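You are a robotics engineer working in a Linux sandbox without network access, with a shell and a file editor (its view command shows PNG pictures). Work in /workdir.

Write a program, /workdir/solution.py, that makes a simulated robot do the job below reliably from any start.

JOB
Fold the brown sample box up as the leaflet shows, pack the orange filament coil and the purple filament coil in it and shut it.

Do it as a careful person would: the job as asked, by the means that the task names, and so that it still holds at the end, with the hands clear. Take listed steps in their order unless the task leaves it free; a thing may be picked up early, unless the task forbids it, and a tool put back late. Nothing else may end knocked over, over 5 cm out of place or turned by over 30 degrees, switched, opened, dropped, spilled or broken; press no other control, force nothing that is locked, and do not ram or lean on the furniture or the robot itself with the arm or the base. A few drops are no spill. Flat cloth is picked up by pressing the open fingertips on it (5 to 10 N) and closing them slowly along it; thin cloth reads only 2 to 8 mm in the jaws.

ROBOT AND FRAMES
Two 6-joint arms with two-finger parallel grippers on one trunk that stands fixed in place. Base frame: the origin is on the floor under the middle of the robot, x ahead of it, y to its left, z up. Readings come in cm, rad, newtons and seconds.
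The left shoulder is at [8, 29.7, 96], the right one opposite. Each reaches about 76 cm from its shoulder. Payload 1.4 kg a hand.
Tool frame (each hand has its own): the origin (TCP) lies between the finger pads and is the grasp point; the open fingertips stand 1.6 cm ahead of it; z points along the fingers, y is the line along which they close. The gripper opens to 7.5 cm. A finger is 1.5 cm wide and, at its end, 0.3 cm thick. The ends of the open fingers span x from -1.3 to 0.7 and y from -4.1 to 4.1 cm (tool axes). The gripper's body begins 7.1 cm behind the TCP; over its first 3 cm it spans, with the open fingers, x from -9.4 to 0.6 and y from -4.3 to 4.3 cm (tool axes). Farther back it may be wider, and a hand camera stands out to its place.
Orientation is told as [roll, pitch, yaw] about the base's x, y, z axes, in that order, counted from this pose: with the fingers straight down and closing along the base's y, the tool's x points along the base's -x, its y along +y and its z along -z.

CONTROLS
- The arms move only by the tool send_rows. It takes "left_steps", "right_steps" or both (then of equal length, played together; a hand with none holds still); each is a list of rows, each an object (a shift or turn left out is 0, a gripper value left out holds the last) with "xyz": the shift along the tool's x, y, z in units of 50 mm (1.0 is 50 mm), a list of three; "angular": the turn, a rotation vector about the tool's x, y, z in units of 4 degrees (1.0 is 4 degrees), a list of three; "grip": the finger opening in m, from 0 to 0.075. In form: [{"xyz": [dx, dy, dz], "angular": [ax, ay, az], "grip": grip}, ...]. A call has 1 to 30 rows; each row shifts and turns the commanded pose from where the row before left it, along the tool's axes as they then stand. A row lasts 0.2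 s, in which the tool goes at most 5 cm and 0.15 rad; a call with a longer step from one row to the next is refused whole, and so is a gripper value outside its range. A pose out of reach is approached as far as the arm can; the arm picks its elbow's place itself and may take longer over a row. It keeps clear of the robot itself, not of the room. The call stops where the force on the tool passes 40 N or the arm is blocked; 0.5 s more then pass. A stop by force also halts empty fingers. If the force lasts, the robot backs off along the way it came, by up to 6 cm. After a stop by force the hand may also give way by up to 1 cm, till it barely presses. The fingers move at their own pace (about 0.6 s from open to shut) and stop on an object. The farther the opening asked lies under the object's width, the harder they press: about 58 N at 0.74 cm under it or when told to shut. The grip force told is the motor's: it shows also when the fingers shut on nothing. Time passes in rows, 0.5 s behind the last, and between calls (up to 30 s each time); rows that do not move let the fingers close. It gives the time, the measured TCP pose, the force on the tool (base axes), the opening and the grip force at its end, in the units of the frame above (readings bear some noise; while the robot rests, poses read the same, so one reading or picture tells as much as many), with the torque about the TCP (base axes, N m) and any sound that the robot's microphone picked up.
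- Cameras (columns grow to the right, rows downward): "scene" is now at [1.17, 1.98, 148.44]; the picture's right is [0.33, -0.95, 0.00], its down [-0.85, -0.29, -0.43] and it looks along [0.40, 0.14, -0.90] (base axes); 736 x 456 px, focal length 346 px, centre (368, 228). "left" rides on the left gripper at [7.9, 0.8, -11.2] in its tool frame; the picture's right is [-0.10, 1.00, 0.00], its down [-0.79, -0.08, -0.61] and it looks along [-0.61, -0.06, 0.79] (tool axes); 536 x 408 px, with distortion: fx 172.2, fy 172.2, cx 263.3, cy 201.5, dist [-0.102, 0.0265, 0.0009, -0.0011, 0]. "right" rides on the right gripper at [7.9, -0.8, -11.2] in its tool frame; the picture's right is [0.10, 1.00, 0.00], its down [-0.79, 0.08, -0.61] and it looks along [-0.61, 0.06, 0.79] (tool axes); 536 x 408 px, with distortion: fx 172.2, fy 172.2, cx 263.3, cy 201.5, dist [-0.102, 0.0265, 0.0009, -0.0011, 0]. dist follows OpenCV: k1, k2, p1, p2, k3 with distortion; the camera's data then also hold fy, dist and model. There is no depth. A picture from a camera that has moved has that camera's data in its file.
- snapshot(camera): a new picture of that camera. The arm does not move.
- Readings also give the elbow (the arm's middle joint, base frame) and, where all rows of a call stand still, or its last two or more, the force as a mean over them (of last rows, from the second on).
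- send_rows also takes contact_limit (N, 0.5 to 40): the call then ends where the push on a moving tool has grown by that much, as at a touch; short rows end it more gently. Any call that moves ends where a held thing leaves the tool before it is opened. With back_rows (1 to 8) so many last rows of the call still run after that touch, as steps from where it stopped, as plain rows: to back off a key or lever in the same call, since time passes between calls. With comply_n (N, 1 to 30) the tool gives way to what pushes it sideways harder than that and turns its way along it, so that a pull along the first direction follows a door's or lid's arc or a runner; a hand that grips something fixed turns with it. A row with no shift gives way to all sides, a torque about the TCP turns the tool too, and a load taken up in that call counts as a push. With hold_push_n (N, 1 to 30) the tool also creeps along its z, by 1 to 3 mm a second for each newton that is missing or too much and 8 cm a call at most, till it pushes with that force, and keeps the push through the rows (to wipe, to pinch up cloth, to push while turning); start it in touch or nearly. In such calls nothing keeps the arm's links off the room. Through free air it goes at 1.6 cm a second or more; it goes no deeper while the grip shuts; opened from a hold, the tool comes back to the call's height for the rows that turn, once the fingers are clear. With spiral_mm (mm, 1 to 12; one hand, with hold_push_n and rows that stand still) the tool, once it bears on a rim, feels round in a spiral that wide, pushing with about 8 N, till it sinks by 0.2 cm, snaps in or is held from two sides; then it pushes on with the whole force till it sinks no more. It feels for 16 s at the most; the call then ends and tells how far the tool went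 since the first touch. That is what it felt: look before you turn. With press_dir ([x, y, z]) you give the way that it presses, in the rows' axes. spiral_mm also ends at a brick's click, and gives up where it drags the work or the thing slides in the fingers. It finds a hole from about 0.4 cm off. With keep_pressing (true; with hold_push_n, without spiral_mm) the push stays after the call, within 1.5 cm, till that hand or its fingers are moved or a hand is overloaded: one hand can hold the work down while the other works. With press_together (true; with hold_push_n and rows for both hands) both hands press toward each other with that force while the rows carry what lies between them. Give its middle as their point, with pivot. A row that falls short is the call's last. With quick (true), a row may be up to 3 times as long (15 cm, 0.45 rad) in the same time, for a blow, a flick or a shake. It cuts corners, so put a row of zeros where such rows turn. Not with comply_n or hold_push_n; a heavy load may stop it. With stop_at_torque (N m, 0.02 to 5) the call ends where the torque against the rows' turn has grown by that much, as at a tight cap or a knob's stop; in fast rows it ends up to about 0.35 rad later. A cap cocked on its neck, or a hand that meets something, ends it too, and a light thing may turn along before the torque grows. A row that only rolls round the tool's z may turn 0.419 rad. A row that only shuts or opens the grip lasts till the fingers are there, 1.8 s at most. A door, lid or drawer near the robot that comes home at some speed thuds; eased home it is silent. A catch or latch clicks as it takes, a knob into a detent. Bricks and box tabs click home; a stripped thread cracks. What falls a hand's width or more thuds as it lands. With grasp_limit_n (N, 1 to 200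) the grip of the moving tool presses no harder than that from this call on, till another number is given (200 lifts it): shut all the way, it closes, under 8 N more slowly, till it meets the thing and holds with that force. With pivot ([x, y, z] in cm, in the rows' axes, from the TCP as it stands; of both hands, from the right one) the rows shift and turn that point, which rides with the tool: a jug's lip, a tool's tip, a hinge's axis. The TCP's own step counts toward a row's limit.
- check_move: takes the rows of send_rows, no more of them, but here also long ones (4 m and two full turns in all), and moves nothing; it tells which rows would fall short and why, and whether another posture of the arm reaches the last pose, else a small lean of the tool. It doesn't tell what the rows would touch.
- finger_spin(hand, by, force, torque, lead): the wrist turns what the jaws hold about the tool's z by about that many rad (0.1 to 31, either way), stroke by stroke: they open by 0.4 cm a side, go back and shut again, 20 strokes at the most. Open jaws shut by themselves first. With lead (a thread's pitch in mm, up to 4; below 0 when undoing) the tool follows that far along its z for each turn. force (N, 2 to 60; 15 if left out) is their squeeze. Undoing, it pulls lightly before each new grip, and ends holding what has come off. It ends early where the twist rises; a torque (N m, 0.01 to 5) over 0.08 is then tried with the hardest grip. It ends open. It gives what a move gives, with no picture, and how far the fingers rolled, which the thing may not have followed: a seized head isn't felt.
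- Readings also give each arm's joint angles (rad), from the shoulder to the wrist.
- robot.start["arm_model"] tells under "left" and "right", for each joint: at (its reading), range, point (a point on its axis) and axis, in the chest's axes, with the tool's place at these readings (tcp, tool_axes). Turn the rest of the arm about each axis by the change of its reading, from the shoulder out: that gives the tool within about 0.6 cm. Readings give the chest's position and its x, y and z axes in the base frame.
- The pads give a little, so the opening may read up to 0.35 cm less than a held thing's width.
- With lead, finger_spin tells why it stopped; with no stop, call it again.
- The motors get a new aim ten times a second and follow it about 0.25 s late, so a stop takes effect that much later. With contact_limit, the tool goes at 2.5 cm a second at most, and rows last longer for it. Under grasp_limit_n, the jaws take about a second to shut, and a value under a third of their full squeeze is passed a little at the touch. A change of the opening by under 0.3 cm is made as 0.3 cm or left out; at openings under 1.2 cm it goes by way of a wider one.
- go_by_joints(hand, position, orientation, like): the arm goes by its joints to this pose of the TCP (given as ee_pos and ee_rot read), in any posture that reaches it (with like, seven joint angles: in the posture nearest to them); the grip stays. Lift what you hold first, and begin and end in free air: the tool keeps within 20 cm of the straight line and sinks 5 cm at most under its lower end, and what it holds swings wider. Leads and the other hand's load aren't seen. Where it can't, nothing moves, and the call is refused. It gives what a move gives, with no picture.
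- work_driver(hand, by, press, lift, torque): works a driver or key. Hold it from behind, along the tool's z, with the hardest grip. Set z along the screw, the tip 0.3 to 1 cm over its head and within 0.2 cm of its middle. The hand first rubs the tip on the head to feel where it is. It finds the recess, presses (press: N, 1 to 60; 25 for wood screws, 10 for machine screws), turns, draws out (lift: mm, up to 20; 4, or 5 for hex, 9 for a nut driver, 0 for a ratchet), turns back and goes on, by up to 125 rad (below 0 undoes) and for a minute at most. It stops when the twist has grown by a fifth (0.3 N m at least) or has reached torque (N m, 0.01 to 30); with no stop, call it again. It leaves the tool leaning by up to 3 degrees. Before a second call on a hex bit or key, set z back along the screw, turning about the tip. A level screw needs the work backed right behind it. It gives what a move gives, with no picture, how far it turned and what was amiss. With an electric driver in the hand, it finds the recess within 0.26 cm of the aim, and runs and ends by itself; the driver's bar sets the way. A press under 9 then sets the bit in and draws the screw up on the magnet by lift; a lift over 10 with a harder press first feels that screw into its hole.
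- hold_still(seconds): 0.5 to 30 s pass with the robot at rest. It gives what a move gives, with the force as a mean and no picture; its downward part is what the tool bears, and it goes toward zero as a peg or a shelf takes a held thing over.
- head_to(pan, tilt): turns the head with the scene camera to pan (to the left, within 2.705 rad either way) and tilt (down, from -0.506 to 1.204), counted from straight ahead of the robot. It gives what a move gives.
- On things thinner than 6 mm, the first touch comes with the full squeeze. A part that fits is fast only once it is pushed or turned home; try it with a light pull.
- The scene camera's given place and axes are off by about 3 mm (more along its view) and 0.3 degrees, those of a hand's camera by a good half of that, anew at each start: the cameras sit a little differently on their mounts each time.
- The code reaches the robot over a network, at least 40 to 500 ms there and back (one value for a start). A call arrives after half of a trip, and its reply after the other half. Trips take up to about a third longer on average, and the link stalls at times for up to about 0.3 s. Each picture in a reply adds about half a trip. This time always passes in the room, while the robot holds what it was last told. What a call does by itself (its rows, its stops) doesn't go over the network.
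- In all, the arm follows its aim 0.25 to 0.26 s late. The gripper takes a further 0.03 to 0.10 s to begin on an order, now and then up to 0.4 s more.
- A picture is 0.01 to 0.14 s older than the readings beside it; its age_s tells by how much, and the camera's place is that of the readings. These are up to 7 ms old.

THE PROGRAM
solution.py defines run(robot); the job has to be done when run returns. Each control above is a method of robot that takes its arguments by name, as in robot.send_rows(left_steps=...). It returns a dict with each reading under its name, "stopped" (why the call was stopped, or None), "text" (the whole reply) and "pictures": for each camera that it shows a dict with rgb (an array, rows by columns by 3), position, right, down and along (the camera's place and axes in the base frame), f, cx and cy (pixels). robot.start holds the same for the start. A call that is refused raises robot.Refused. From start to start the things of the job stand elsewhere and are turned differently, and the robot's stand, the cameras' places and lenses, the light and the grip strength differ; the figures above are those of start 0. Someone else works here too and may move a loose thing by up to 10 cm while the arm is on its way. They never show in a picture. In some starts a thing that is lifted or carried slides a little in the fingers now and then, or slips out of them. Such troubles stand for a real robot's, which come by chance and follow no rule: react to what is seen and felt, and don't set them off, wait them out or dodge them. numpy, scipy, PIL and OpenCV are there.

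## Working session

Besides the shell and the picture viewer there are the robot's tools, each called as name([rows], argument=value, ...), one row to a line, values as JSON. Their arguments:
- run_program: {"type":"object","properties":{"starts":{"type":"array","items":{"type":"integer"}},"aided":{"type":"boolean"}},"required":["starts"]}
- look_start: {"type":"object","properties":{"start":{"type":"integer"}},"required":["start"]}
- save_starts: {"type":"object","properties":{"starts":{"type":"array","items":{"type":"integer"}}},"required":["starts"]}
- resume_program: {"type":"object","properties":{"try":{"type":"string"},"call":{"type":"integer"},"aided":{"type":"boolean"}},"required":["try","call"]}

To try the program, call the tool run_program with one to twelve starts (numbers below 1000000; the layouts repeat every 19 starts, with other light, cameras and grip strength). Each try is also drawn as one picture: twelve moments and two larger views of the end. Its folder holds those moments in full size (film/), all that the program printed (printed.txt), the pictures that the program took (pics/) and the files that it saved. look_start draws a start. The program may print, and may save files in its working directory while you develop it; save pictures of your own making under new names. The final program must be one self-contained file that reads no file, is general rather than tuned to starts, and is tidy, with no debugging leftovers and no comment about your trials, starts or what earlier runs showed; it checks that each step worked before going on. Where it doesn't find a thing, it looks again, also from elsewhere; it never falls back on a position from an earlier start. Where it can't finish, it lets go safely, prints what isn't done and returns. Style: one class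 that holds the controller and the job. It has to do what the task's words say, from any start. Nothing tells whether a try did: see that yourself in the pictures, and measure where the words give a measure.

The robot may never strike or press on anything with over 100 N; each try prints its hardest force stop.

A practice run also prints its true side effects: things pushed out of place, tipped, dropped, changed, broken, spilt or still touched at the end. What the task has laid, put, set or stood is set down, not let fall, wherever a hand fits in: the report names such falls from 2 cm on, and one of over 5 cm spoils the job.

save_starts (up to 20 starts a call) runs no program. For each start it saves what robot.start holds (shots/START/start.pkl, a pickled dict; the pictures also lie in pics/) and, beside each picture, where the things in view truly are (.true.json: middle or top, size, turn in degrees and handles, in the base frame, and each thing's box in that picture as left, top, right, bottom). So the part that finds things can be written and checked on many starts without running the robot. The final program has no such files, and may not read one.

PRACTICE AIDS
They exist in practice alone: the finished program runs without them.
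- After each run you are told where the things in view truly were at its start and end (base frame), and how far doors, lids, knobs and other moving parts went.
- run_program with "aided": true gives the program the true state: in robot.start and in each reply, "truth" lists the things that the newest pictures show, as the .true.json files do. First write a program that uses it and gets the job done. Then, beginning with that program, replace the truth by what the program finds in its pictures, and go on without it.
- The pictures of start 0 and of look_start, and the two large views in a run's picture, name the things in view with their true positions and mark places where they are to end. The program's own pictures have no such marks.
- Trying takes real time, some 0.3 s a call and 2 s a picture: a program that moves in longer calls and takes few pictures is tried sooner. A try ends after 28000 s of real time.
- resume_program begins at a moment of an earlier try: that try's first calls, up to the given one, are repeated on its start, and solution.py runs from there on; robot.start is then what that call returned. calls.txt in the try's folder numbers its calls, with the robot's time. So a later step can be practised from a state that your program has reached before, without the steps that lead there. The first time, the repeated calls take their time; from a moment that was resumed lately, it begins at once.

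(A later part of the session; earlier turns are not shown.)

```bash
cd /workdir && cat src/b_ctrl.py
```

```text
class BoxPacker:
    def __init__(self, robot):
        self.robot = robot
        self.now = robot.start
        self.arms = {hand: arm_of(robot.start, hand) for hand in HANDS}
        self.state = np.zeros(SIZE)
        spread = np.zeros(SIZE)
        for hand in HANDS:
            spread[ERRORS[hand]] = [0.025, 0.025, 0.025, 0.05, 0.05, 0.05, 0.5, 0.5, 0.3, 0.12, 0.12, 0.12]
        spread[HEAD] = [0.25, 0.25, 0.35, 0.004, 0.004, 0.004]
        self.cov = np.diag(spread ** 2)
        self.sent = {hand: self.read_pose(hand) for hand in HANDS}
        self.meant = {}
        self.aim = {hand: self.joints(hand) for hand in HANDS}
        self.lead = {hand: np.zeros(6) for hand in HANDS}
        self.grip = {hand: 7.5 for hand in HANDS}
        self.push = {hand: NO_PUSH for hand in HANDS}
        self.bias = {hand: np.zeros(6) for hand in HANDS}
        self.unsure = {hand: True for hand in HANDS}
        self.clicks = 0
        self.wary = True
        self.table = self.near_x = self.far_x = self.front_place = self.lid_place = None
        self.coils = {}

    # ---- arms ----

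    def joints(self, hand):
        return np.array(self.now[hand + "_joint angles"])[JOINTS]

    def gap(self, hand):
        return self.now[hand + "_finger_gap"]

    def read_pose(self, hand):
        return (np.array(self.now[hand + "_ee_pos"], float),
                Rotation.from_euler("xyz", self.now[hand + "_ee_rot"]).as_matrix() @ DOWN)

    def true_chain(self, hand, joints, state=None):
        """forward() for these readings, with the arm's estimated errors."""
        errors = (self.state if state is None else state)[ERRORS[hand]]
        tcp, tool, points, axes = forward(self.arms[hand], joints + errors[:6] + sag(self.arms[hand], joints))
        return tcp + errors[6:9], tool, points + errors[6:9], axes

    def pose(self, hand):
        return self.true_chain(hand, self.joints(hand))[:2]

    def aimed(self, hand):
        return self.true_chain(hand, self.aim[hand])[:2]

    def solve(self, hand, position, rotation, joints=None):
        """The readings at which the tool truly has this pose, and by how much it is missed."""
        arm, errors = self.arms[hand], self.state[ERRORS[hand]]
        joints = self.aim[hand] if joints is None else joints
        offset = errors[:6] + sag(arm, joints)
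        low, high = arm.limits[:, 0] + 0.05, arm.limits[:, 1] - 0.05
        low[2] = 0.42
        joints, miss = inverse(arm, position - errors[6:9], rotation, joints + offset, low + offset, high + offset)
        return joints - offset, miss

    def plan(self, hand, waypoints, usual):
        """The rows along straight lines through the waypoints."""
        (position, rotation), joints = self.aimed(hand), self.aim[hand]
        grip, push, rows = self.grip[hand], self.push[hand], []
        for goal in waypoints:
            twist = rotvec(goal.rotation @ rotation.T)
            goal_grip = grip if goal.grip is None else goal.grip
            step = goal.step or usual
            count = int(max(1, np.ceil(max(np.linalg.norm(goal.position - position) / step,
                                           np.linalg.norm(twist) / min(0.11, 0.07 * step),
                                           np.linalg.norm(goal.push - push) / 4, abs(goal_grip - grip) / 2.0))))
            count = 1 if step == ONE_ROW else count
            for part in np.arange(1, count + 1) / count:
                joints, miss = self.solve(hand, position + part * (goal.position - position),
                                          turn(part * twist) @ rotation, joints)
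                rows.append(Row(joints, grip + part * (goal_grip - grip), push + part * (goal.push - push),
                                goal.contact, miss))
            position, rotation, grip, push = goal.position, goal.rotation, goal_grip, goal.push
        return rows

    def command(self, hand, row):
        """The pose to command for a row: the soft joints are led by their friction and by the wanted push."""
        arm = self.arms[hand]
        tcp, tool, points, axes = forward(arm, row.joints)
        slope = jacobian(tcp + tool @ row.contact, points, axes)[:3]
        bias = row.push @ slope / JOINT_STIFFNESS
        bias *= MOST_LEAD / max(np.linalg.norm(slope @ bias), MOST_LEAD)
        self.lead[hand] = np.clip(self.lead[hand] + (row.joints + bias - self.aim[hand] - self.bias[hand]) / 0.008, -1, 1)
        self.aim[hand], self.bias[hand], self.grip[hand], self.push[hand] = row.joints, bias, row.grip, row.push
        joints = np.clip(row.joints + bias + self.lead[hand] * JOINT_FRICTION, *(arm.limits + [0.01, -0.01]).T)
        return forward(arm, joints)[:2]

    def subdivided(self, targets):
        """The commanded poses and grips, with more put between those that are too far apart for one row."""
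        poses, dense = dict(self.sent), []
        for target in targets:
            moves = {hand: (position - poses[hand][0], rotvec(poses[hand][1].T @ rotation))
                     for hand, (position, rotation, _) in target.items()}
            count = int(max(max(np.linalg.norm(shift) / 4.9, np.linalg.norm(twist) / 0.147)
                            for shift, twist in moves.values())) + 1
            dense += [{hand: (poses[hand][0] + part * shift, poses[hand][1] @ turn(part * twist), target[hand][2])
                       for hand, (shift, twist) in moves.items()} for part in np.arange(1, count + 1) / count]
            poses.update(dense[-1])
        return dense

    def send(self, targets, **options):
        """One call of send_rows."""
        rows = {hand + "_steps": [] for hand in targets[0]}
        for target in targets:
            for hand, (position, rotation, grip) in target.items():
                before, axes = self.sent[hand]
                rows[hand + "_steps"].append({"xyz": ((position - before) @ axes / 5).tolist(),
                                              "angular": (np.degrees(rotvec(axes.T @ rotation)) / 4).tolist(),
                                              "grip": float(np.clip(grip / 100, 0, 0.075))})
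                self.sent[hand] = (position, rotation)
        self.now = self.robot.send_rows(**rows, **options)
        self.clicks += str(self.now.get("heard")).count("click")

    def play(self, plans, **options):
        """Send the planned rows. Card that slides in the jaws, or a pose missed by a little, halts nothing."""
        targets = [{hand: (*self.command(hand, rows[min(index, len(rows) - 1)]), self.grip[hand])
                    for hand, rows in plans.items()} for index in range(max(map(len, plans.values())))]
        self.meant.update(targets[-1])
        missed = 0.0
        while targets:
            eased = {hand: meant for hand, meant in self.meant.items()
                     if self.push[hand].any() and np.linalg.norm(meant[0] - self.sent[hand][0]) > 0.05}
            targets = self.subdivided([{**eased, **target} for target in targets])
            batch, targets = targets[:30], targets[30:]
            self.send(batch, **options)
            stopped, text = self.now["stopped"], self.now["text"]
            short = re.search(r"as far as the arm can: rows? (\d+)(?:.*?short by ([\d.]+) cm and ([\d.]+) rad)?", text)
            if stopped:
                row = re.search(r"stopped in row (\d+)", text)
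                targets = batch[min(int(row[1]) if row else 0, len(batch) - 1):] + targets
                self.sent = {hand: self.read_pose(hand) for hand in HANDS}
                self.unsure = {hand: True for hand in HANDS}
                missed += 0.4 if "left the tool" in stopped else np.inf
            elif short:
                targets = batch[int(short[1]):] + targets
                self.sent.update({hand: target[:2] for hand, target in batch[int(short[1]) - 1].items()})
                self.unsure.update({hand: True for hand in batch[0]})
                missed += float(short[2] or 1) + 5 * float(short[3] or 0)
            if missed > MOST_MISSED:
                for hand in plans:
                    self.forget(hand)
                    if self.grip[hand] or self.now[hand + "_grip_force"] < 15:
                        self.grip[hand] = min(self.gap(hand), 7.5)
                raise Halted(stopped or "a pose is out of reach")

    def forget(self, hand):
        """Plan on from where the hand is."""
        self.aim[hand] = self.joints(hand)
        self.lead[hand], self.bias[hand], self.push[hand] = np.zeros(6), np.zeros(6), NO_PUSH

    def anchor(self, hand):
        """In free air: command the present pose anew, so that the commanded pose is known again."""
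        position, rotation = self.read_pose(hand)
        with suppress(self.robot.Refused):
            self.now = self.robot.go_by_joints(hand=hand, position=position.tolist(), like=self.now[hand + "_joint angles"],
                                               orientation=self.now[hand + "_ee_rot"])
            self.sent[hand], self.unsure[hand] = (position, rotation), False
            self.forget(hand)

    def move(self, step=2.5, left=None, right=None, **options):
        self.play({hand: self.plan(hand, path, step) for hand, path in zip(HANDS, (left, right)) if path}, **options)

    def insist(self, **paths):
        """Move; after a halt, go on to the end of the paths with less push."""
        for _ in range(3):
            with suppress(Halted):
                return self.move(**paths)
            paths = {hand: [path[-1]._replace(push=0.7 * path[-1].push, step=1)] for hand, path in paths.items()}
        raise Halted("the hand is blocked")

    def swing(self, **goals):
        """Go through free air by the joints, the fingertips no lower than at both ends."""
        plans, ends = {}, {}
        for hand, goal in goals.items():
            if self.unsure[hand]:
                self.anchor(hand)
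            ends[hand] = self.solve(hand, goal.position, goal.rotation)
        count = int(max(np.abs(joints - self.aim[hand]).max() for hand, (joints, _) in ends.items()) / 0.08) + 2
        for hand, (joints, miss) in ends.items():
            grip = self.grip[hand] if goals[hand].grip is None else goals[hand].grip
            path = np.linspace(self.aim[hand], joints, count + 1)
            poses = [self.true_chain(hand, between)[:2] for between in path]
            heights = np.array([(position + rotation @ TIPS)[2] for position, rotation in poses])
            for index in np.flatnonzero(heights < heights[[0, -1]].min() - 0.2):
                position, rotation = poses[index]
                lifted = position + [0, 0, heights[[0, -1]].min() - heights[index]]
                path[index] = self.solve(hand, lifted, rotation, path[index])[0]
            plans[hand] = [Row(between, grip, NO_PUSH, TIPS, miss) for between in path[1:]]
        self.play(plans)

    def wait(self, seconds):
        self.now = self.robot.hold_still(seconds=seconds)

    def back_off(self, hand, height=12):
        """Let go and rise into free air; shut, empty fingers stay shut."""
        grip = 7.5 if self.gap(hand) > EMPTY else 0.0
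        for _ in range(3):
            position, rotation = self.aimed(hand)
            rise = np.array([0, 0, TABLE + height - position[2]])
            with suppress(Halted):
                if rise[2] > 1:
                    path = [Waypoint(position + part * rise, rotation, grip, NO_PUSH, TIPS, step)
                            for part, step in ((0.02, ONE_ROW), (0.04, ONE_ROW), (0.06, ONE_ROW), (0.1, ONE_ROW), (1, 2))]
                    self.move(**{hand: path}, grasp_limit_n=200)
                break
        if self.unsure[hand]:
            self.anchor(hand)

    def check_grasp(self, hand, least=EMPTY, most=1.3):
        if not least < self.gap(hand) < most:
            raise Halted("the jaws do not hold what they should")

    # ---- the box frame ----

    def point(self, u, v, w):
        return yawed(self.state[2]) @ [u, v, w] + [self.state[0], self.state[1], TABLE]

    def local(self, point):
        return (point - self.point(0, 0, 0)) @ yawed(self.state[2])

    def at(self, tip, rotation, grip=None, aside=0.0, push=(0, 0, 0), step=None):
        """The waypoint that puts the fingertips (or a point aside of them along the tool's y) at a place on the box."""
        yaw, contact = yawed(self.state[2]), np.array([0, aside, TIP])
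        return Waypoint(self.point(*tip) - yaw @ rotation @ contact, yaw @ rotation, grip, yaw @ push, contact, step)

    @staticmethod
    def above(x, y, height, rotation, grip=None, step=None, press=0.0):
        """The waypoint that puts the fingertips so high over a place on the table."""
        return Waypoint([x, y, TABLE + height] - rotation @ TIPS, rotation, grip, np.array([0, 0, -press]), TIPS, step)

    def tip(self, hand, aside=0.0):
        position, rotation = self.pose(hand)
        return self.local(position + rotation @ [0, aside, TIP])

    def fold(self, name):
        return self.state[FOLDS.start + NAMES.index(name)]

    def expect(self, name, angle, spread):
        index = FOLDS.start + NAMES.index(name)
        self.cov[index, :] = self.cov[:, index] = 0
        self.state[index], self.cov[index, index] = angle, spread ** 2

    def off_place(self, place):
        """How far the box is from this x, y and yaw."""
        return np.linalg.norm((self.state[BOX] - place) * [1, 1, 0.4])

    def loosen(self, shift, yaw):
        self.cov[BOX, BOX] += np.diag([shift, shift, yaw]) ** 2

    # ---- seeing ----

    def picture(self, name):
        return camera_of(self.robot.snapshot(camera=name)["pictures"][name])

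    def corrected(self, name, camera, state):
        """The camera where it truly is by this state, and how its shift and turn depend on the state.

        Six more entries behind the state hold what the arm's errors do not explain in this one picture."""
        slope = np.hstack([np.zeros((6, SIZE)), np.eye(6)])
        position, axes = camera.position, camera.axes
        if name in HANDS:
            read_tcp, read_tool = forward(self.arms[name], self.joints(name))[:2]
            tcp, tool, points, joint_axes = self.true_chain(name, self.joints(name), state)
            position = tcp + tool @ ((position - read_tcp) @ read_tool + state[ERRORS[name]][9:])
            axes = tool @ read_tool.T @ axes
            slope[:, ERRORS[name]] = np.hstack([jacobian(position, points, joint_axes),
                                                np.vstack([np.hstack([np.eye(3), tool]), np.zeros((3, 6))])])
        else:
            position, axes = position + state[HEAD][:3], turn(state[HEAD][3:]) @ axes
            slope[:, HEAD] = np.eye(6)
        moved = {"position": position + state[SIZE:SIZE + 3], "axes": turn(state[SIZE + 3:]) @ axes}
        return SimpleNamespace(**{**vars(camera), **moved}), slope

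    def track(self, name, camera, slack=1):
        """Fit the box's edges to a picture and update the estimate; gives the share of edges that were found."""
        features = colour_features(camera.rgb)
        prior = np.r_[self.state, np.zeros(6)]
        cov = np.diag(np.r_[np.zeros(SIZE), np.repeat([0.12 * slack, 0.006 * slack] if name in HANDS else [0.02, 0.0003], 3) ** 2] + 1e-8)
        cov[:SIZE, :SIZE] += self.cov
        information = np.linalg.inv(cov)
        state = prior.copy()
        spreads = np.sqrt(np.diag(cov)[FOLDS])

        def look(reach, panels=None):
            view, slope = self.corrected(name, camera, state)
            edges = edge_profiles(view, features, state, reach, panels)
            if edges is not None:
                edges.slope = edges.by_camera @ slope
                edges.slope[:, :FOLDS.stop] += edges.by_state
            return edges

        sure = ~(CARRIED & (spreads > 4)).any(1)
        edges = look(1, sure)
        if edges is not None:
            rigid = cov.copy()
            rigid[FOLDS, :] = rigid[:, FOLDS] = 0
            doubt = np.sqrt(np.percentile(np.einsum("ni,ij,nj->n", edges.slope, rigid, edges.slope), 75))
            if doubt > 2:
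                state += self.best_guess(look(min(int(3 * doubt) + 3, 45), sure), rigid)
        for index in np.flatnonzero(spreads > 4):
            sure = ~(CARRIED & (spreads > 4) & (np.arange(len(NAMES)) > index)).any(1)
            angles = state[FOLDS.start + index] + np.arange(-9 * spreads[index], 4.01 * spreads[index], 2.5)
            scores = []
            for angle in angles[angles > -4]:
                state[FOLDS.start + index] = angle
                edges = look(2, CARRIED[:, index] & sure)
                found = 0 if edges is None else (np.minimum(edges.response.max(1), 0.7) - 0.3)[edges.response.any(1)].sum()
                scores.append(found - min(0.15 * ((angle - prior[FOLDS.start + index]) / spreads[index]) ** 2, 1.2))
            state[FOLDS.start + index] = angles[angles > -4][np.argmax(scores)]
        for reach in (8, 5, 4, 3, 3):
            edges = look(reach)
            if edges is None:
                return 0.0
            response = np.maximum(edges.response - 0.12 - (reach > 5) * np.median(edges.response, 1, keepdims=True), 0)
            step = np.zeros(len(state))
            for width in reach / np.array([2, 2, 3]):
                expected = edges.slope @ step
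                peak = (response * np.exp(-(edges.offsets - expected[:, None]) ** 2 / (2 * max(width, 1.5) ** 2))).argmax(1)
                near = response ** 4 * (np.abs(edges.offsets - edges.offsets[peak][:, None]) < 1.6)
                offset = near @ edges.offsets / (near.sum(1) + 1e-12)
                weight = np.minimum(response[np.arange(len(peak)), peak] / 0.2, 1)
                weight = weight / (1 + ((offset - expected) / max(width / 2, 0.7)) ** 2)
                total = edges.slope.T @ (edges.slope * weight[:, None]) / 4 + information
                step = np.linalg.solve(total, edges.slope.T @ (weight * offset) / 4 - information @ (state - prior))
            state += step
        counted = edges.response.any(1)
        self.found = dict(zip(NAMES, np.bincount(edges.panel, weight > 0.4, len(NAMES))))
        self.fit = (self.corrected(name, camera, state)[0], state, edges, offset, weight)
        share = (weight > 0.4).sum() / (counted.sum() + 20)
        if share > FOUND:
            self.state, self.cov = state[:SIZE], np.linalg.inv(total)[:SIZE, :SIZE]
        return share

    @staticmethod
    def best_guess(edges, cov):
        """The step within a wide uncertainty that lays most edges on something like them."""
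        random = np.random.default_rng(0)
        values, vectors = np.linalg.eigh(cov)
        root = vectors * np.sqrt(np.maximum(values, 0))
        _, strengths, directions = np.linalg.svd(edges.slope @ root, full_matrices=False)
        basis = root @ directions[:6].T
        slope = edges.slope @ basis
        strengths = np.maximum(strengths[:basis.shape[1]] / np.sqrt(len(slope)), 1e-3)
        response = np.maximum(np.minimum(edges.response, 0.7) - np.median(edges.response, 1, keepdims=True), 0)
        guesses = random.normal(size=(6000, basis.shape[1])) * 1.3
        for blur, keep in ((4, 150), (3, 60), (2, 20), (1, 5), (0.7, 1)):
            smooth = cv2.GaussianBlur(response, (0, 0), sigmaX=2 * blur, sigmaY=1e-3) * np.sqrt(blur + 1)
            index = np.rint((guesses @ slope.T - edges.offsets[0]) * 2).astype(int).clip(0, len(edges.offsets) - 1)
            score = smooth[np.arange(len(slope)), index].sum(1) - 0.3 * (guesses ** 2).sum(1)
            best = guesses[np.argsort(-score)[:keep]]
            guesses = np.repeat(best, 3000 // keep, 0)
            guesses = np.vstack([best, guesses + random.normal(size=guesses.shape) * np.minimum(0.5 * blur / strengths, 0.5)])
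        return basis @ best[0]

    def look(self, hand):
        """See the box from that hand, and halt the step if it is not about where it was."""
        camera = self.picture(hand)
        if self.track(hand, camera) <= FOUND:
            self.loosen(1.5, 4)
            if self.track(hand, camera) <= FOUND and self.wary:
                raise Halted("the box is not where it was")

    def rectified(self, name, camera):
        return self.corrected(name, camera, np.r_[self.state, np.zeros(6)])[0]

    def park(self, *hands):
        for hand in hands:
            self.back_off(hand, 17)
        self.swing(**{hand: self.above(*PARKED[hand], 20, lean(0, pitch=15)) for hand in hands})

    def overviews(self):
        """Pictures from the head, turned one way after the other."""
        for pan, tilt in HEAD_TURNS:
            if np.abs(np.subtract(self.now["head pan, tilt"], (pan, tilt))).max() > 0.03:
                self.now = self.robot.head_to(pan=pan, tilt=tilt)
            yield self.picture("scene")

    def locate(self, turns):
        """With the hands out of the way, search the table for the box, turned by any of so many degrees."""
        self.park(*HANDS)
        state, cov = self.state, self.cov.copy()
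        cov[BOX, :] = cov[:, BOX] = 0
        cov[BOX, BOX] = np.diag([1.0, 1.0, 2.5]) ** 2
        for camera in self.overviews():
            fits = [(FOUND, state, cov)]
            for place in likely_places(self.rectified("scene", camera), state, turns):
                self.state, self.cov = np.r_[place, state[BOX.stop:]], cov.copy()
                fits.append((self.track("scene", camera), self.state, self.cov))
            share, self.state, self.cov = max(fits, key=lambda fit: fit[0])
            if share > FOUND:
                return self.rectified("scene", camera)
        raise Stuck("the box cannot be found")

    def find_coils(self, *colours):
        """Search the table for these coils."""
        missing = set(colours)
        self.park("right")
        for camera in self.overviews():
            for colour in list(missing):
                middle = find_coil(self.rectified("scene", camera), colour)
                if middle is not None:
                    self.coils[colour] = middle
                    missing.remove(colour)
            if not missing:
                return
            self.park("left")
        raise Stuck("a coil cannot be found")
```

```bash
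cd /workdir && cat src/a_head.py
```

```text
"""Fold a flat mailer box, pack two filament coils in it and shut it.

Lengths are in cm. The box frame has its origin on the table under the middle of the box's floor:
u runs towards the far side wall, v towards the lid, w up. Side -1 is near the robot, side +1 far.
"""
import re
from collections import namedtuple
from contextlib import suppress
from types import SimpleNamespace

import cv2
import numpy as np
from scipy.spatial.transform import Rotation

TABLE = 74.0
CARD = 0.3
TIP = 1.6  # the fingertips stand this far ahead of the TCP
HANDS = ("left", "right")
DOWN = np.diag([-1.0, 1.0, -1.0])
JOINTS = [0, 1, 3, 4, 5, 6]
COIL_RADIUS, COIL_WALL, COIL_HEIGHT = 5.4, 4.55, 1.7  # the wall's middle lies at COIL_WALL
COILS = {"orange": (0, 1, 0), "purple": (0, 0, -1)}  # the colour feature in which each stands out
COIL_PLACE = np.array([0, 0.4])  # where the coils are to lie in the box
EAR_IN = 62  # an ear that is folded this far lets the wall behind it come up
EMPTY = 0.12  # jaws that read less hold no card
FOUND = 0.4  # a picture shows the box if this share of its edges is found
PARKED = {"left": (27, 46), "right": (27, -40)}
HEAD_TURNS = ((0.15, 1.12), (0.55, 1.0), (-0.3, 1.0))
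CELL = 0.3  # a view from above has one pixel for so much of the table
TOP_X, TOP_Y = np.arange(12, 90, CELL), np.arange(-55, 75, CELL)


def unit(vector):
    vector = np.asarray(vector, float)
    return vector / np.maximum(np.linalg.norm(vector, axis=-1, keepdims=True), 1e-9)


def turn(rotvec):
    """The rotation matrix of a rotation vector."""
    return cv2.Rodrigues(np.asarray(rotvec, float))[0]


def rotvec(matrix):
    return Rotation.from_matrix(matrix).as_rotvec()


def about(axis, degrees):
    return turn(unit(axis) * np.radians(degrees))


def yawed(degrees):
    return about([0, 0, 1], degrees)


def polar(radius, degrees):
    return radius * np.array([np.cos(np.radians(degrees)), np.sin(np.radians(degrees))])


def bearing_of(vector):
    return np.degrees(np.arctan2(vector[1], vector[0]))


def steps(start, end, most):
    """Evenly spaced values after start up to end, at most so far apart."""
    return np.linspace(start, end, int(abs(end - start) / most) + 2)[1:]


def nearest_rotation(matrix):
    left, _, right = np.linalg.svd(np.asarray(matrix, float))
    return left @ right


def box_panels():
    """name: (parent, a point on the crease, the crease's axis, outline), all on the flat blank."""
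    def mirrored(half):
        return half + [(-u, v) for u, v in reversed(half)]

    panels = {
        "floor": (None, (0, 0), (1, 0), mirrored([(7.65, -8.15), (7.65, 8.15)])),
        "front": ("floor", (0, -8.15), (-1, 0), mirrored([(7.65, -13.96), (7.65, -8.15)])),
        "top": ("front", (0, -13.96), (-1, 0), mirrored([(7.35, -14.64), (7.35, -13.96)])),
        "inner": ("top", (0, -14.64), (-1, 0), mirrored([(7.15, -20.25), (7.3, -14.64)])),
        "back": ("floor", (0, 8.15), (1, 0), mirrored([(7.65, 8.15), (7.65, 13.97)])),
        "lid": ("back", (0, 13.97), (1, 0), mirrored([(7.2, 13.97), (7.2, 29.29)])),
        "flap": ("lid", (0, 29.29), (1, 0), mirrored([(6.75, 29.29), (5.6, 34.3)])),
    }
    side = [(7.65, -7.82), (13.45, -7.82), (13.45, 7.82), (7.65, 7.82)]
    ear = [(7.95, 7.82), (13.25, 7.82), (13.25, 12.1), (12.2, 13.72), (7.95, 13.72)]
    wing = [(7.2, 14.55), (8.2, 14.7), (9.3, 15.4), (10.9, 17.4), (12.2, 19.9), (12.2, 26.6), (7.2, 28.6)]
    for s in (-1, 1):
        panels["side", s] = ("floor", (7.65 * s, 0), (0, -s), [(s * u, v) for u, v in side])
        panels["wing", s] = ("lid", (7.2 * s, 0), (0, -s), [(s * u, v) for u, v in wing])
        for end in (-1, 1):
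            panels["ear", s, end] = (("side", s), (0, 7.82 * end), (end, 0), [(s * u, end * v) for u, v in ear])
    return panels


PANELS = box_panels()


def panel_frames(folds):
    """name: (rotation, shift) that carry a point of the flat blank's mid-plane into the box frame."""
    frames = {None: (np.eye(3), np.array([0, 0, CARD / 2]))}
    for name, (parent, point, axis, _) in PANELS.items():
        rotation, shift = frames[parent]
        fold = about([*axis, 0], folds.get(name, 0.0))
        point = np.array([*point, 0.0])
        frames[name] = (rotation @ fold, shift + rotation @ (point - fold @ point))
    return frames


def panel_sides(name):
    """The start, end and outward normal of each side of a panel's outline."""
    corners = np.array(PANELS[name][3], float)
    ends = np.roll(corners, -1, 0)
    normals = unit((ends - corners)[:, ::-1]) * [1, -1]
    normals *= np.sign(((corners - corners.mean(0)) * normals).sum(1))[:, None]
    return corners, ends, normals


def edge_samples(spacing):
    """Points along cut edges and creases: panel, point, direction, outward normal, is a crease."""
    def on_crease(name, point):
        _, origin, axis, outline = PANELS[name]
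        off = np.subtract(outline + [point], origin)
        across, along = off @ [axis[1], -axis[0]], off @ axis
        hinged = along[:-1][np.abs(across[:-1]) < 0.01]
        return name != "floor" and abs(across[-1]) < 0.01 and hinged.min() < along[-1] < hinged.max()

    found = []
    for index, name in enumerate(PANELS):
        children = [child for child in PANELS if PANELS[child][0] == name]
        for start, end, normal in zip(*panel_sides(name)):
            length = np.linalg.norm(end - start)
            count = int(length / spacing)
            for part in (np.arange(count) + 0.5) / max(count, 1):
                point = start + part * (end - start)
                if not any(on_crease(child, point) for child in children):
                    found.append((index, [*point, 0], [*unit(end - start), 0], [*normal, 0], on_crease(name, point)))
    return [np.array(column) for column in zip(*found)]


SIDES = {name: panel_sides(name) for name in PANELS}
SAMPLES = edge_samples(0.9)
NAMES = list(PANELS)
CARRIED = np.eye(len(NAMES), dtype=bool)  # [panel, crease]: folding that crease moves that panel
for _index, _name in enumerate(NAMES[1:], 1):
    CARRIED[_index] |= CARRIED[NAMES.index(PANELS[_name][0])]

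# The estimate: the box's x, y and yaw, the folds (degrees), and for each arm its errors
# (six joint zeros in rad, the base's shift, the camera's shift on its mount), then the head camera's shift and turn.
BOX = slice(0, 3)
FOLDS = slice(3, 3 + len(NAMES))
ERRORS = {"left": slice(FOLDS.stop, FOLDS.stop + 12), "right": slice(FOLDS.stop + 12, FOLDS.stop + 24)}
HEAD = slice(FOLDS.stop + 24, FOLDS.stop + 30)
SIZE = HEAD.stop
JOINT_FRICTION = np.array([0.006, 0.020, 0.016, 0.032, 0.016, 0.019])  # rad that a joint trails its command
JOINT_STIFFNESS = np.array([8000, 8000, 8000, 760, 760, 760])  # N cm per rad
MOST_LEAD = 13  # a command farther than this from the tool counts as a blocked arm
MOST_MISSED = 4  # a move that falls short of its poses by more than this in all is halted
ONE_ROW = 99  # a step so long that a waypoint takes a single row
NO_PUSH, TIPS, PALM = np.zeros(3), np.array([0, 0, TIP]), np.array([0.6, 0, -7.1])
Waypoint = namedtuple("Waypoint", "position rotation grip push contact step")  # contact: where the push acts on the tool
Row = namedtuple("Row", "joints grip push contact miss")

# Where the left hand works on the panels that it raises from the table: a point on the crease, the bearing
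# away from it, the panel's width, the tool's yaw, and how far the tool may roll there.
Crease = namedtuple("Crease", "place bearing width yaw roll")
CREASES = {"flap": Crease((0, 29.29), 90, 5.0, 0, 60), "inner": Crease((-2, -14.55), -90, 5.7, 0, 45),
           **{("side", s): Crease((7.65 * s, 3), 90 - 90 * s, 5.8, -90, 55) for s in (-1, 1)},
           **{("wing", s): Crease((7.2 * s, 23), 90 - 90 * s, 5.0, -90, 60) for s in (-1, 1)}}


def camera_of(picture):
    axes = nearest_rotation(np.array([picture["right"], picture["down"], picture["along"]]).T)
    return SimpleNamespace(position=np.array(picture["position"], float), axes=axes, f=picture["f"],
                           centre=np.array([picture["cx"], picture["cy"]]), rgb=picture["rgb"],
                           dist=np.array(picture.get("dist", np.zeros(5)), float))


def project(camera, points):
    local = (points - camera.position) @ camera.axes
    depth = np.maximum(local[..., 2], 1e-3)
    x, y = local[..., 0] / depth, local[..., 1] / depth
    r2 = np.minimum(x * x + y * y, 20)
    k1, k2, p1, p2, k3 = camera.dist
    gain = 1 + r2 * (k1 + r2 * (k2 + r2 * k3))
    return camera.centre + camera.f * np.stack([x * gain + 2 * p1 * x * y + p2 * (r2 + 2 * x * x),
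                                                y * gain + 2 * p2 * x * y + p1 * (r2 + 2 * y * y)], -1)


def colour_features(rgb):
    """Brightness, redness and greenness on a log scale, so that the light's strength drops out."""
    log = np.log(cv2.GaussianBlur(rgb.astype(np.float32), (0, 0), 0.6) + 12)
    red, green, blue = cv2.split(log)
    return cv2.merge([(red + green + blue) / 3, 2 * (red - blue), 3 * green - 1.5 * (red + blue)])


def placed_panels(state):
    """Rotation and shift of every panel in the base frame."""
    frames = panel_frames(dict(zip(NAMES, state[FOLDS])))
    yaw = yawed(state[2])
    return (np.array([yaw @ frames[name][0] for name in NAMES]),
            np.array([yaw @ frames[name][1] + [state[0], state[1], TABLE] for name in NAMES]))


def edge_profiles(camera, features, state, reach, panels=None):
    """For each edge sample in view: how much the picture looks like that edge, reach pixels to either side."""
    rotations, shifts = placed_panels(state)
    chosen = slice(None) if panels is None else panels[SAMPLES[0]]
    panel, point, along, outward, crease = (column[chosen] for column in SAMPLES)
    point, along, outward = (np.einsum("nij,nj->ni", rotations[panel], v) for v in (point, along, outward))
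    point += shifts[panel]
    view = unit(camera.position - point)
    distance = np.linalg.norm(camera.position - point, axis=1)
    seen = view @ camera.axes[:, 2] < -0.3
    for index, name in enumerate(NAMES):
        start, eye = (point - shifts[index]) @ rotations[index], (camera.position - shifts[index]) @ rotations[index]
        part = start[:, 2] / (start[:, 2] - eye[2] + 1e-9)
        hit = start[:, :2] + part[:, None] * (eye[:2] - start[:, :2])
        corners, _, normals = SIDES[name]
        inside = ((hit[:, None] - corners) * normals).sum(2).max(1) < 0.3
        seen &= ~(inside & (np.abs(start[:, 2]) > 0.2) & (part > 0) & (part < 1) & (panel != index))
    face = rotations[panel][:, :, 2]
    rim = point + face * np.sign((face * view).sum(1))[:, None] * CARD / 2
    point = np.where((((outward * view).sum(1) > 0) & ~crease)[:, None], point, rim)
    pixel = project(camera, point)
    seen &= (pixel > 5).all(1) & (pixel < np.array(features.shape[1::-1]) - 5).all(1)
    if seen.sum() < 3:
        return None
    panel, point, along, outward, crease, rim, pixel, distance = (
        v[seen] for v in (panel, point, along, outward, crease, rim, pixel, distance))
    tangent = unit(project(camera, point + 0.1 * along) - pixel)
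    normal = tangent[:, ::-1] * [1, -1]
    normal *= np.sign(((project(camera, point + 0.1 * outward) - pixel) * normal).sum(1) + 1e-9)[:, None]
    thickness = np.abs(((project(camera, rim) - pixel) * normal).sum(1))
    scale = np.clip(0.13 * camera.f / distance, 0.75, 2.0)
    offsets = np.arange(-reach, reach + 0.01, 0.5)
    smear = (np.linspace(-2.4, 2.4, 5) * scale[:, None])[:, None, :, None] * tangent[:, None, None]

    def colours(aside):
        grid = pixel[:, None, None] + (offsets + aside[:, None])[:, :, None, None] * normal[:, None, None] + smear
        taken = cv2.remap(features, grid.reshape(len(pixel), -1, 2).astype(np.float32), None, cv2.INTER_LINEAR,
                          borderMode=cv2.BORDER_REPLICATE)
        return taken.reshape(len(pixel), len(offsets), 5, 3).mean(2)

    inner, middle, outer = (colours(k * (thickness + 1.5 * scale)) for k in (-1, 0, 1))
    before, after = colours(-3 * scale)[..., 0], colours(3 * scale)[..., 0]
    cut = np.linalg.norm(inner - outer, axis=2) + 2 * np.maximum(np.minimum(inner, outer) - middle, 0)[..., 0]
    groove = 2.5 * np.maximum((before + after) / 2 - middle[..., 0] - np.abs(before - after) / 4, 0)
    flat = crease & (np.abs(state[FOLDS])[panel] < 20)
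    response = np.sqrt(np.where(flat[:, None], groove, cut)) * ((inner[..., 1] > 0.25) & (outer[..., 1] > 0.15))
    slope = np.stack([((project(camera, point + 0.01 * e) - pixel) * normal).sum(1) / 0.01 for e in np.eye(3)], 1)
    hinges = [(shifts[i] + rotations[i] @ [*PANELS[name][1], 0], rotations[i] @ [*PANELS[name][2], 0])
              for i, name in enumerate(NAMES)]
    by_state = np.zeros((len(pixel), FOLDS.stop))
    by_state[:, :2] = slope[:, :2]
    by_state[:, 2] = np.radians(np.cross(point - [state[0], state[1], 0], slope)[:, 2])
    for index, (origin, axis) in enumerate(hinges[1:], 1):
        by_state[:, FOLDS.start + index] = np.radians(np.cross(point - origin, slope) @ axis) * CARRIED[panel, index]
    by_camera = -np.hstack([slope, np.cross(point - camera.position, slope)])
    return SimpleNamespace(panel=panel, point=point, along=along, pixel=pixel, normal=normal, offsets=offsets,
                           response=response, by_state=by_state, by_camera=by_camera)


def top_view(camera, height=0.0):
    """The picture's colour features laid on a level plane, over TOP_X and TOP_Y; zero where it shows nothing."""
    grid = np.stack(np.meshgrid(TOP_X, TOP_Y, [TABLE + height], indexing="ij"), -1)[:, :, 0]
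    pixels = project(camera, grid)
    pixels[unit(grid - camera.position) @ camera.axes[:, 2] < 0.35] = -9
    return cv2.remap(colour_features(camera.rgb), pixels.astype(np.float32), None, cv2.INTER_LINEAR)


def peak_of(scores):
    """The best of the scores over a view from above, and its x and y."""
    row, column = np.unravel_index(scores.argmax(), scores.shape)
    return scores[row, column], np.array([TOP_X[row], TOP_Y[column]])


def find_coil(camera, colour, base=0.0):
    """The middle of a level ring of this colour whose underside is so high, or None."""
    view = top_view(camera, base + COIL_HEIGHT / 2)
    tint = view @ np.float32(COILS[colour])
    tint = np.clip(tint - (np.median(tint[tint > 0.3]) if colour == "orange" and (tint > 0.3).any() else 0), 0, 2)
    radius = np.hypot(*np.mgrid[-24:25, -24:25]) * CELL
    inside, wall, outside = (cv2.filter2D(tint, -1, np.float32(band / band.sum()), borderType=cv2.BORDER_CONSTANT)
                             for band in (radius < 3.2, np.abs(radius - COIL_WALL) < 0.85, np.abs(radius - 6.5) < 0.6))
    score, middle = peak_of(cv2.GaussianBlur(wall - np.maximum(inside, outside), (0, 0), 1))
    return middle if score > 0.45 else None


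def find_table(camera):
    """The x of the table's near edge, the y of its right edge, and the x at which the white leaflet begins."""
    view = top_view(camera)

    def edge(places, lines, inside):
        profile = np.percentile(lines @ [1, 0.3, 0.5], 70, axis=1)
        on_table = profile > np.median(profile[np.abs(places - inside) < 6]) - 0.27
        return places[np.cumsum(np.where(on_table, 1, -1)[places < inside]).argmin()]

    near = edge(TOP_X, view[:, np.abs(TOP_Y - 12) < 30], 44)
    right = edge(TOP_Y, view[np.abs(TOP_X - near - 25) < 20].swapaxes(0, 1), -8)
    wood = np.median(view[np.abs(TOP_X - near - 20) < 18][:, np.abs(TOP_Y - right - 30) < 28], (0, 1))
    white = (view[..., 1] < 0.5 * wood[1]) & (view[..., 0] > wood[0] - 0.15) & (view[..., 2] > -0.6)
    white = cv2.morphologyEx(np.uint8(white), cv2.MORPH_OPEN, np.ones((2, 8), np.uint8))
    rows = white[:, np.abs(TOP_Y - 22) < 18].any(1) & (TOP_X > near + 20)
    return SimpleNamespace(near=near, right=right, far=TOP_X[rows.argmax() if rows.any() else -1])


def likely_places(camera, state, turns, count=4):
    """Where the box's edges, turned by any of so many degrees, best match the picture: x, y and yaw."""
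    edges = edge_profiles(camera, colour_features(camera.rgb), state, 0)
    if edges is None:
        return []
    ends = [point + (point - camera.position) * (point[:, 2:] - TABLE) / (camera.position[2] - point[:, 2:])
            for point in (edges.point, edges.point + 0.1 * edges.along)]
    points, directions = (ends[0][:, :2] - state[:2]) @ [1, 1j], unit(ends[1] - ends[0])[:, :2] @ [1, 1j]
    view = top_view(camera)
    normals = cv2.Sobel(view, -1, 0, 1, scale=1 / 8) + 1j * cv2.Sobel(view, -1, 1, 0, scale=1 / 8)
    field = -(normals ** 2).sum(2)
    field *= (view[..., 1] > 0.25) / (np.abs(field) + 0.03 ** 2)
    field = cv2.GaussianBlur(np.dstack([field.real, field.imag]).astype(np.float32), (0, 0), 1.2)
    reach, found = int(np.abs(points).max() / CELL) + 2, []
    for angle in turns:
        spin = np.exp(1j * np.radians(angle))
        kernel = np.zeros((2 * reach + 1,) * 2, np.complex64)
        cells = points * spin / CELL + reach * (1 + 1j)
        kernel[np.rint(cells.real).astype(int), np.rint(cells.imag).astype(int)] = (directions * spin) ** 2
        score, place = peak_of(sum(cv2.filter2D(field[..., k], -1, part.copy(), borderType=cv2.BORDER_CONSTANT)
                                   for k, part in enumerate((kernel.real, kernel.imag))))
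        found.append((score, *place, state[2] + angle))
    best = []
    for score, *place in sorted(found, reverse=True):
        if all(np.linalg.norm(np.subtract(place, other)[:3] * [1, 1, 0.3]) > 3 for other in best):
            best.append(np.array(place))
    return best[:count]


def arm_of(start, hand):
    model, chest = start["arm_model"][hand], np.array(start["chest position"])
    return SimpleNamespace(at=np.array(model["at"])[JOINTS], limits=np.array(model["range"])[JOINTS],
                           points=np.array(model["point"])[JOINTS] + chest, axes=unit(np.array(model["axis"])[JOINTS]),
                           tcp=np.array(model["tcp"]) + chest, tool=nearest_rotation(np.array(model["tool_axes"]).T))


def forward(arm, joints):
    """The TCP, the tool's axes, and a point on and the direction of each joint's axis."""
    rotation, shift, points, axes = np.eye(3), np.zeros(3), [], []
    for point, axis, angle in zip(arm.points, arm.axes, joints - arm.at):
        points.append(rotation @ point + shift)
        axes.append(rotation @ axis)
        rotation = rotation @ turn(axis * angle)
        shift = points[-1] - rotation @ point
    return rotation @ arm.tcp + shift, rotation @ arm.tool, np.array(points), np.array(axes)


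def jacobian(point, points, axes):
    arms = point - points
    return np.vstack([(axes[:, [1, 2, 0]] * arms[:, [2, 0, 1]] - axes[:, [2, 0, 1]] * arms[:, [1, 2, 0]]).T, axes.T])


def inverse(arm, position, rotation, joints, low, high):
    """Joint angles between low and high for a pose, and by how much (cm) they miss it."""
    weights = np.array([1, 1, 1, 12, 12, 12])
    for _ in range(40):
        tcp, tool, points, axes = forward(arm, joints)
        error = np.r_[position - tcp, cv2.Rodrigues(rotation @ tool.T)[0][:, 0]] * weights
        if error @ error < 1e-4:
            break
        slope = jacobian(tcp, points, axes) * weights[:, None]
        step = np.linalg.solve(slope.T @ slope + 0.5 * np.eye(6), slope.T @ error)
        stuck = ((joints <= low) & (step < 0)) | ((joints >= high) & (step > 0))
        if stuck.any():
            slope[:, stuck] = 0
            step = np.linalg.solve(slope.T @ slope + 0.5 * np.eye(6), slope.T @ error)
        if np.abs(step).max() < 2e-4:
            break
        joints = np.clip(joints + step * min(1, 0.4 / np.abs(step).max()), low, high)
    return joints, np.linalg.norm(error)


def sag(arm, joints):
    """How far the hand's weight bends the wrist joints beyond their readings."""
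    _, tool, points, axes = forward(arm, joints)
    moment = np.cross(points[5] - points, [0, 0, -1.0]) + np.cross(2.2 * tool[:, 2], [0, 0, -1.0])
    return (moment * axes).sum(1) * [0, 0, 0, 0.0025, 0.0025, 0]


def lean(yaw, towards=0.0, tilt=0.0, pitch=0.0):
    """The upright tool turned by yaw (0: its camera on the -u side), its fingers then tilted towards a bearing,
    and last pitched away from its camera."""
    return yawed(towards) @ about([0, -1, 0], tilt) @ yawed(yaw - towards) @ DOWN @ about([0, -1, 0], pitch)


def raised(waypoint, height):
    return waypoint._replace(position=waypoint.position + [0, 0, height])


def inner_face(front, top, total, radius):
    """A place (v, w) on the outside of the inner wall; total is the top's and the inner wall's fold."""
    return ([-8.15, CARD / 2] + polar(5.81, 180 - front) + polar(0.68, 180 - front - top)
            + polar(radius, 180 - front - total) + polar(CARD / 2, 270 - front - total))


def lid_face(back, lid, radius, flap=None):
    """A place (v, w) just outside the lid or, if its fold is given, the flap."""
    point, angle = [8.15, CARD / 2] + polar(5.82, back), back + lid
    if flap is not None:
        point, angle = point + polar(15.32, angle), angle + flap
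    return point + polar(radius, angle) + polar(CARD / 2 + 0.3, angle - 90)


class Halted(Exception):
    """A step ended early and has to be tried again."""


class Stuck(Exception):
    """The job cannot go on."""
```

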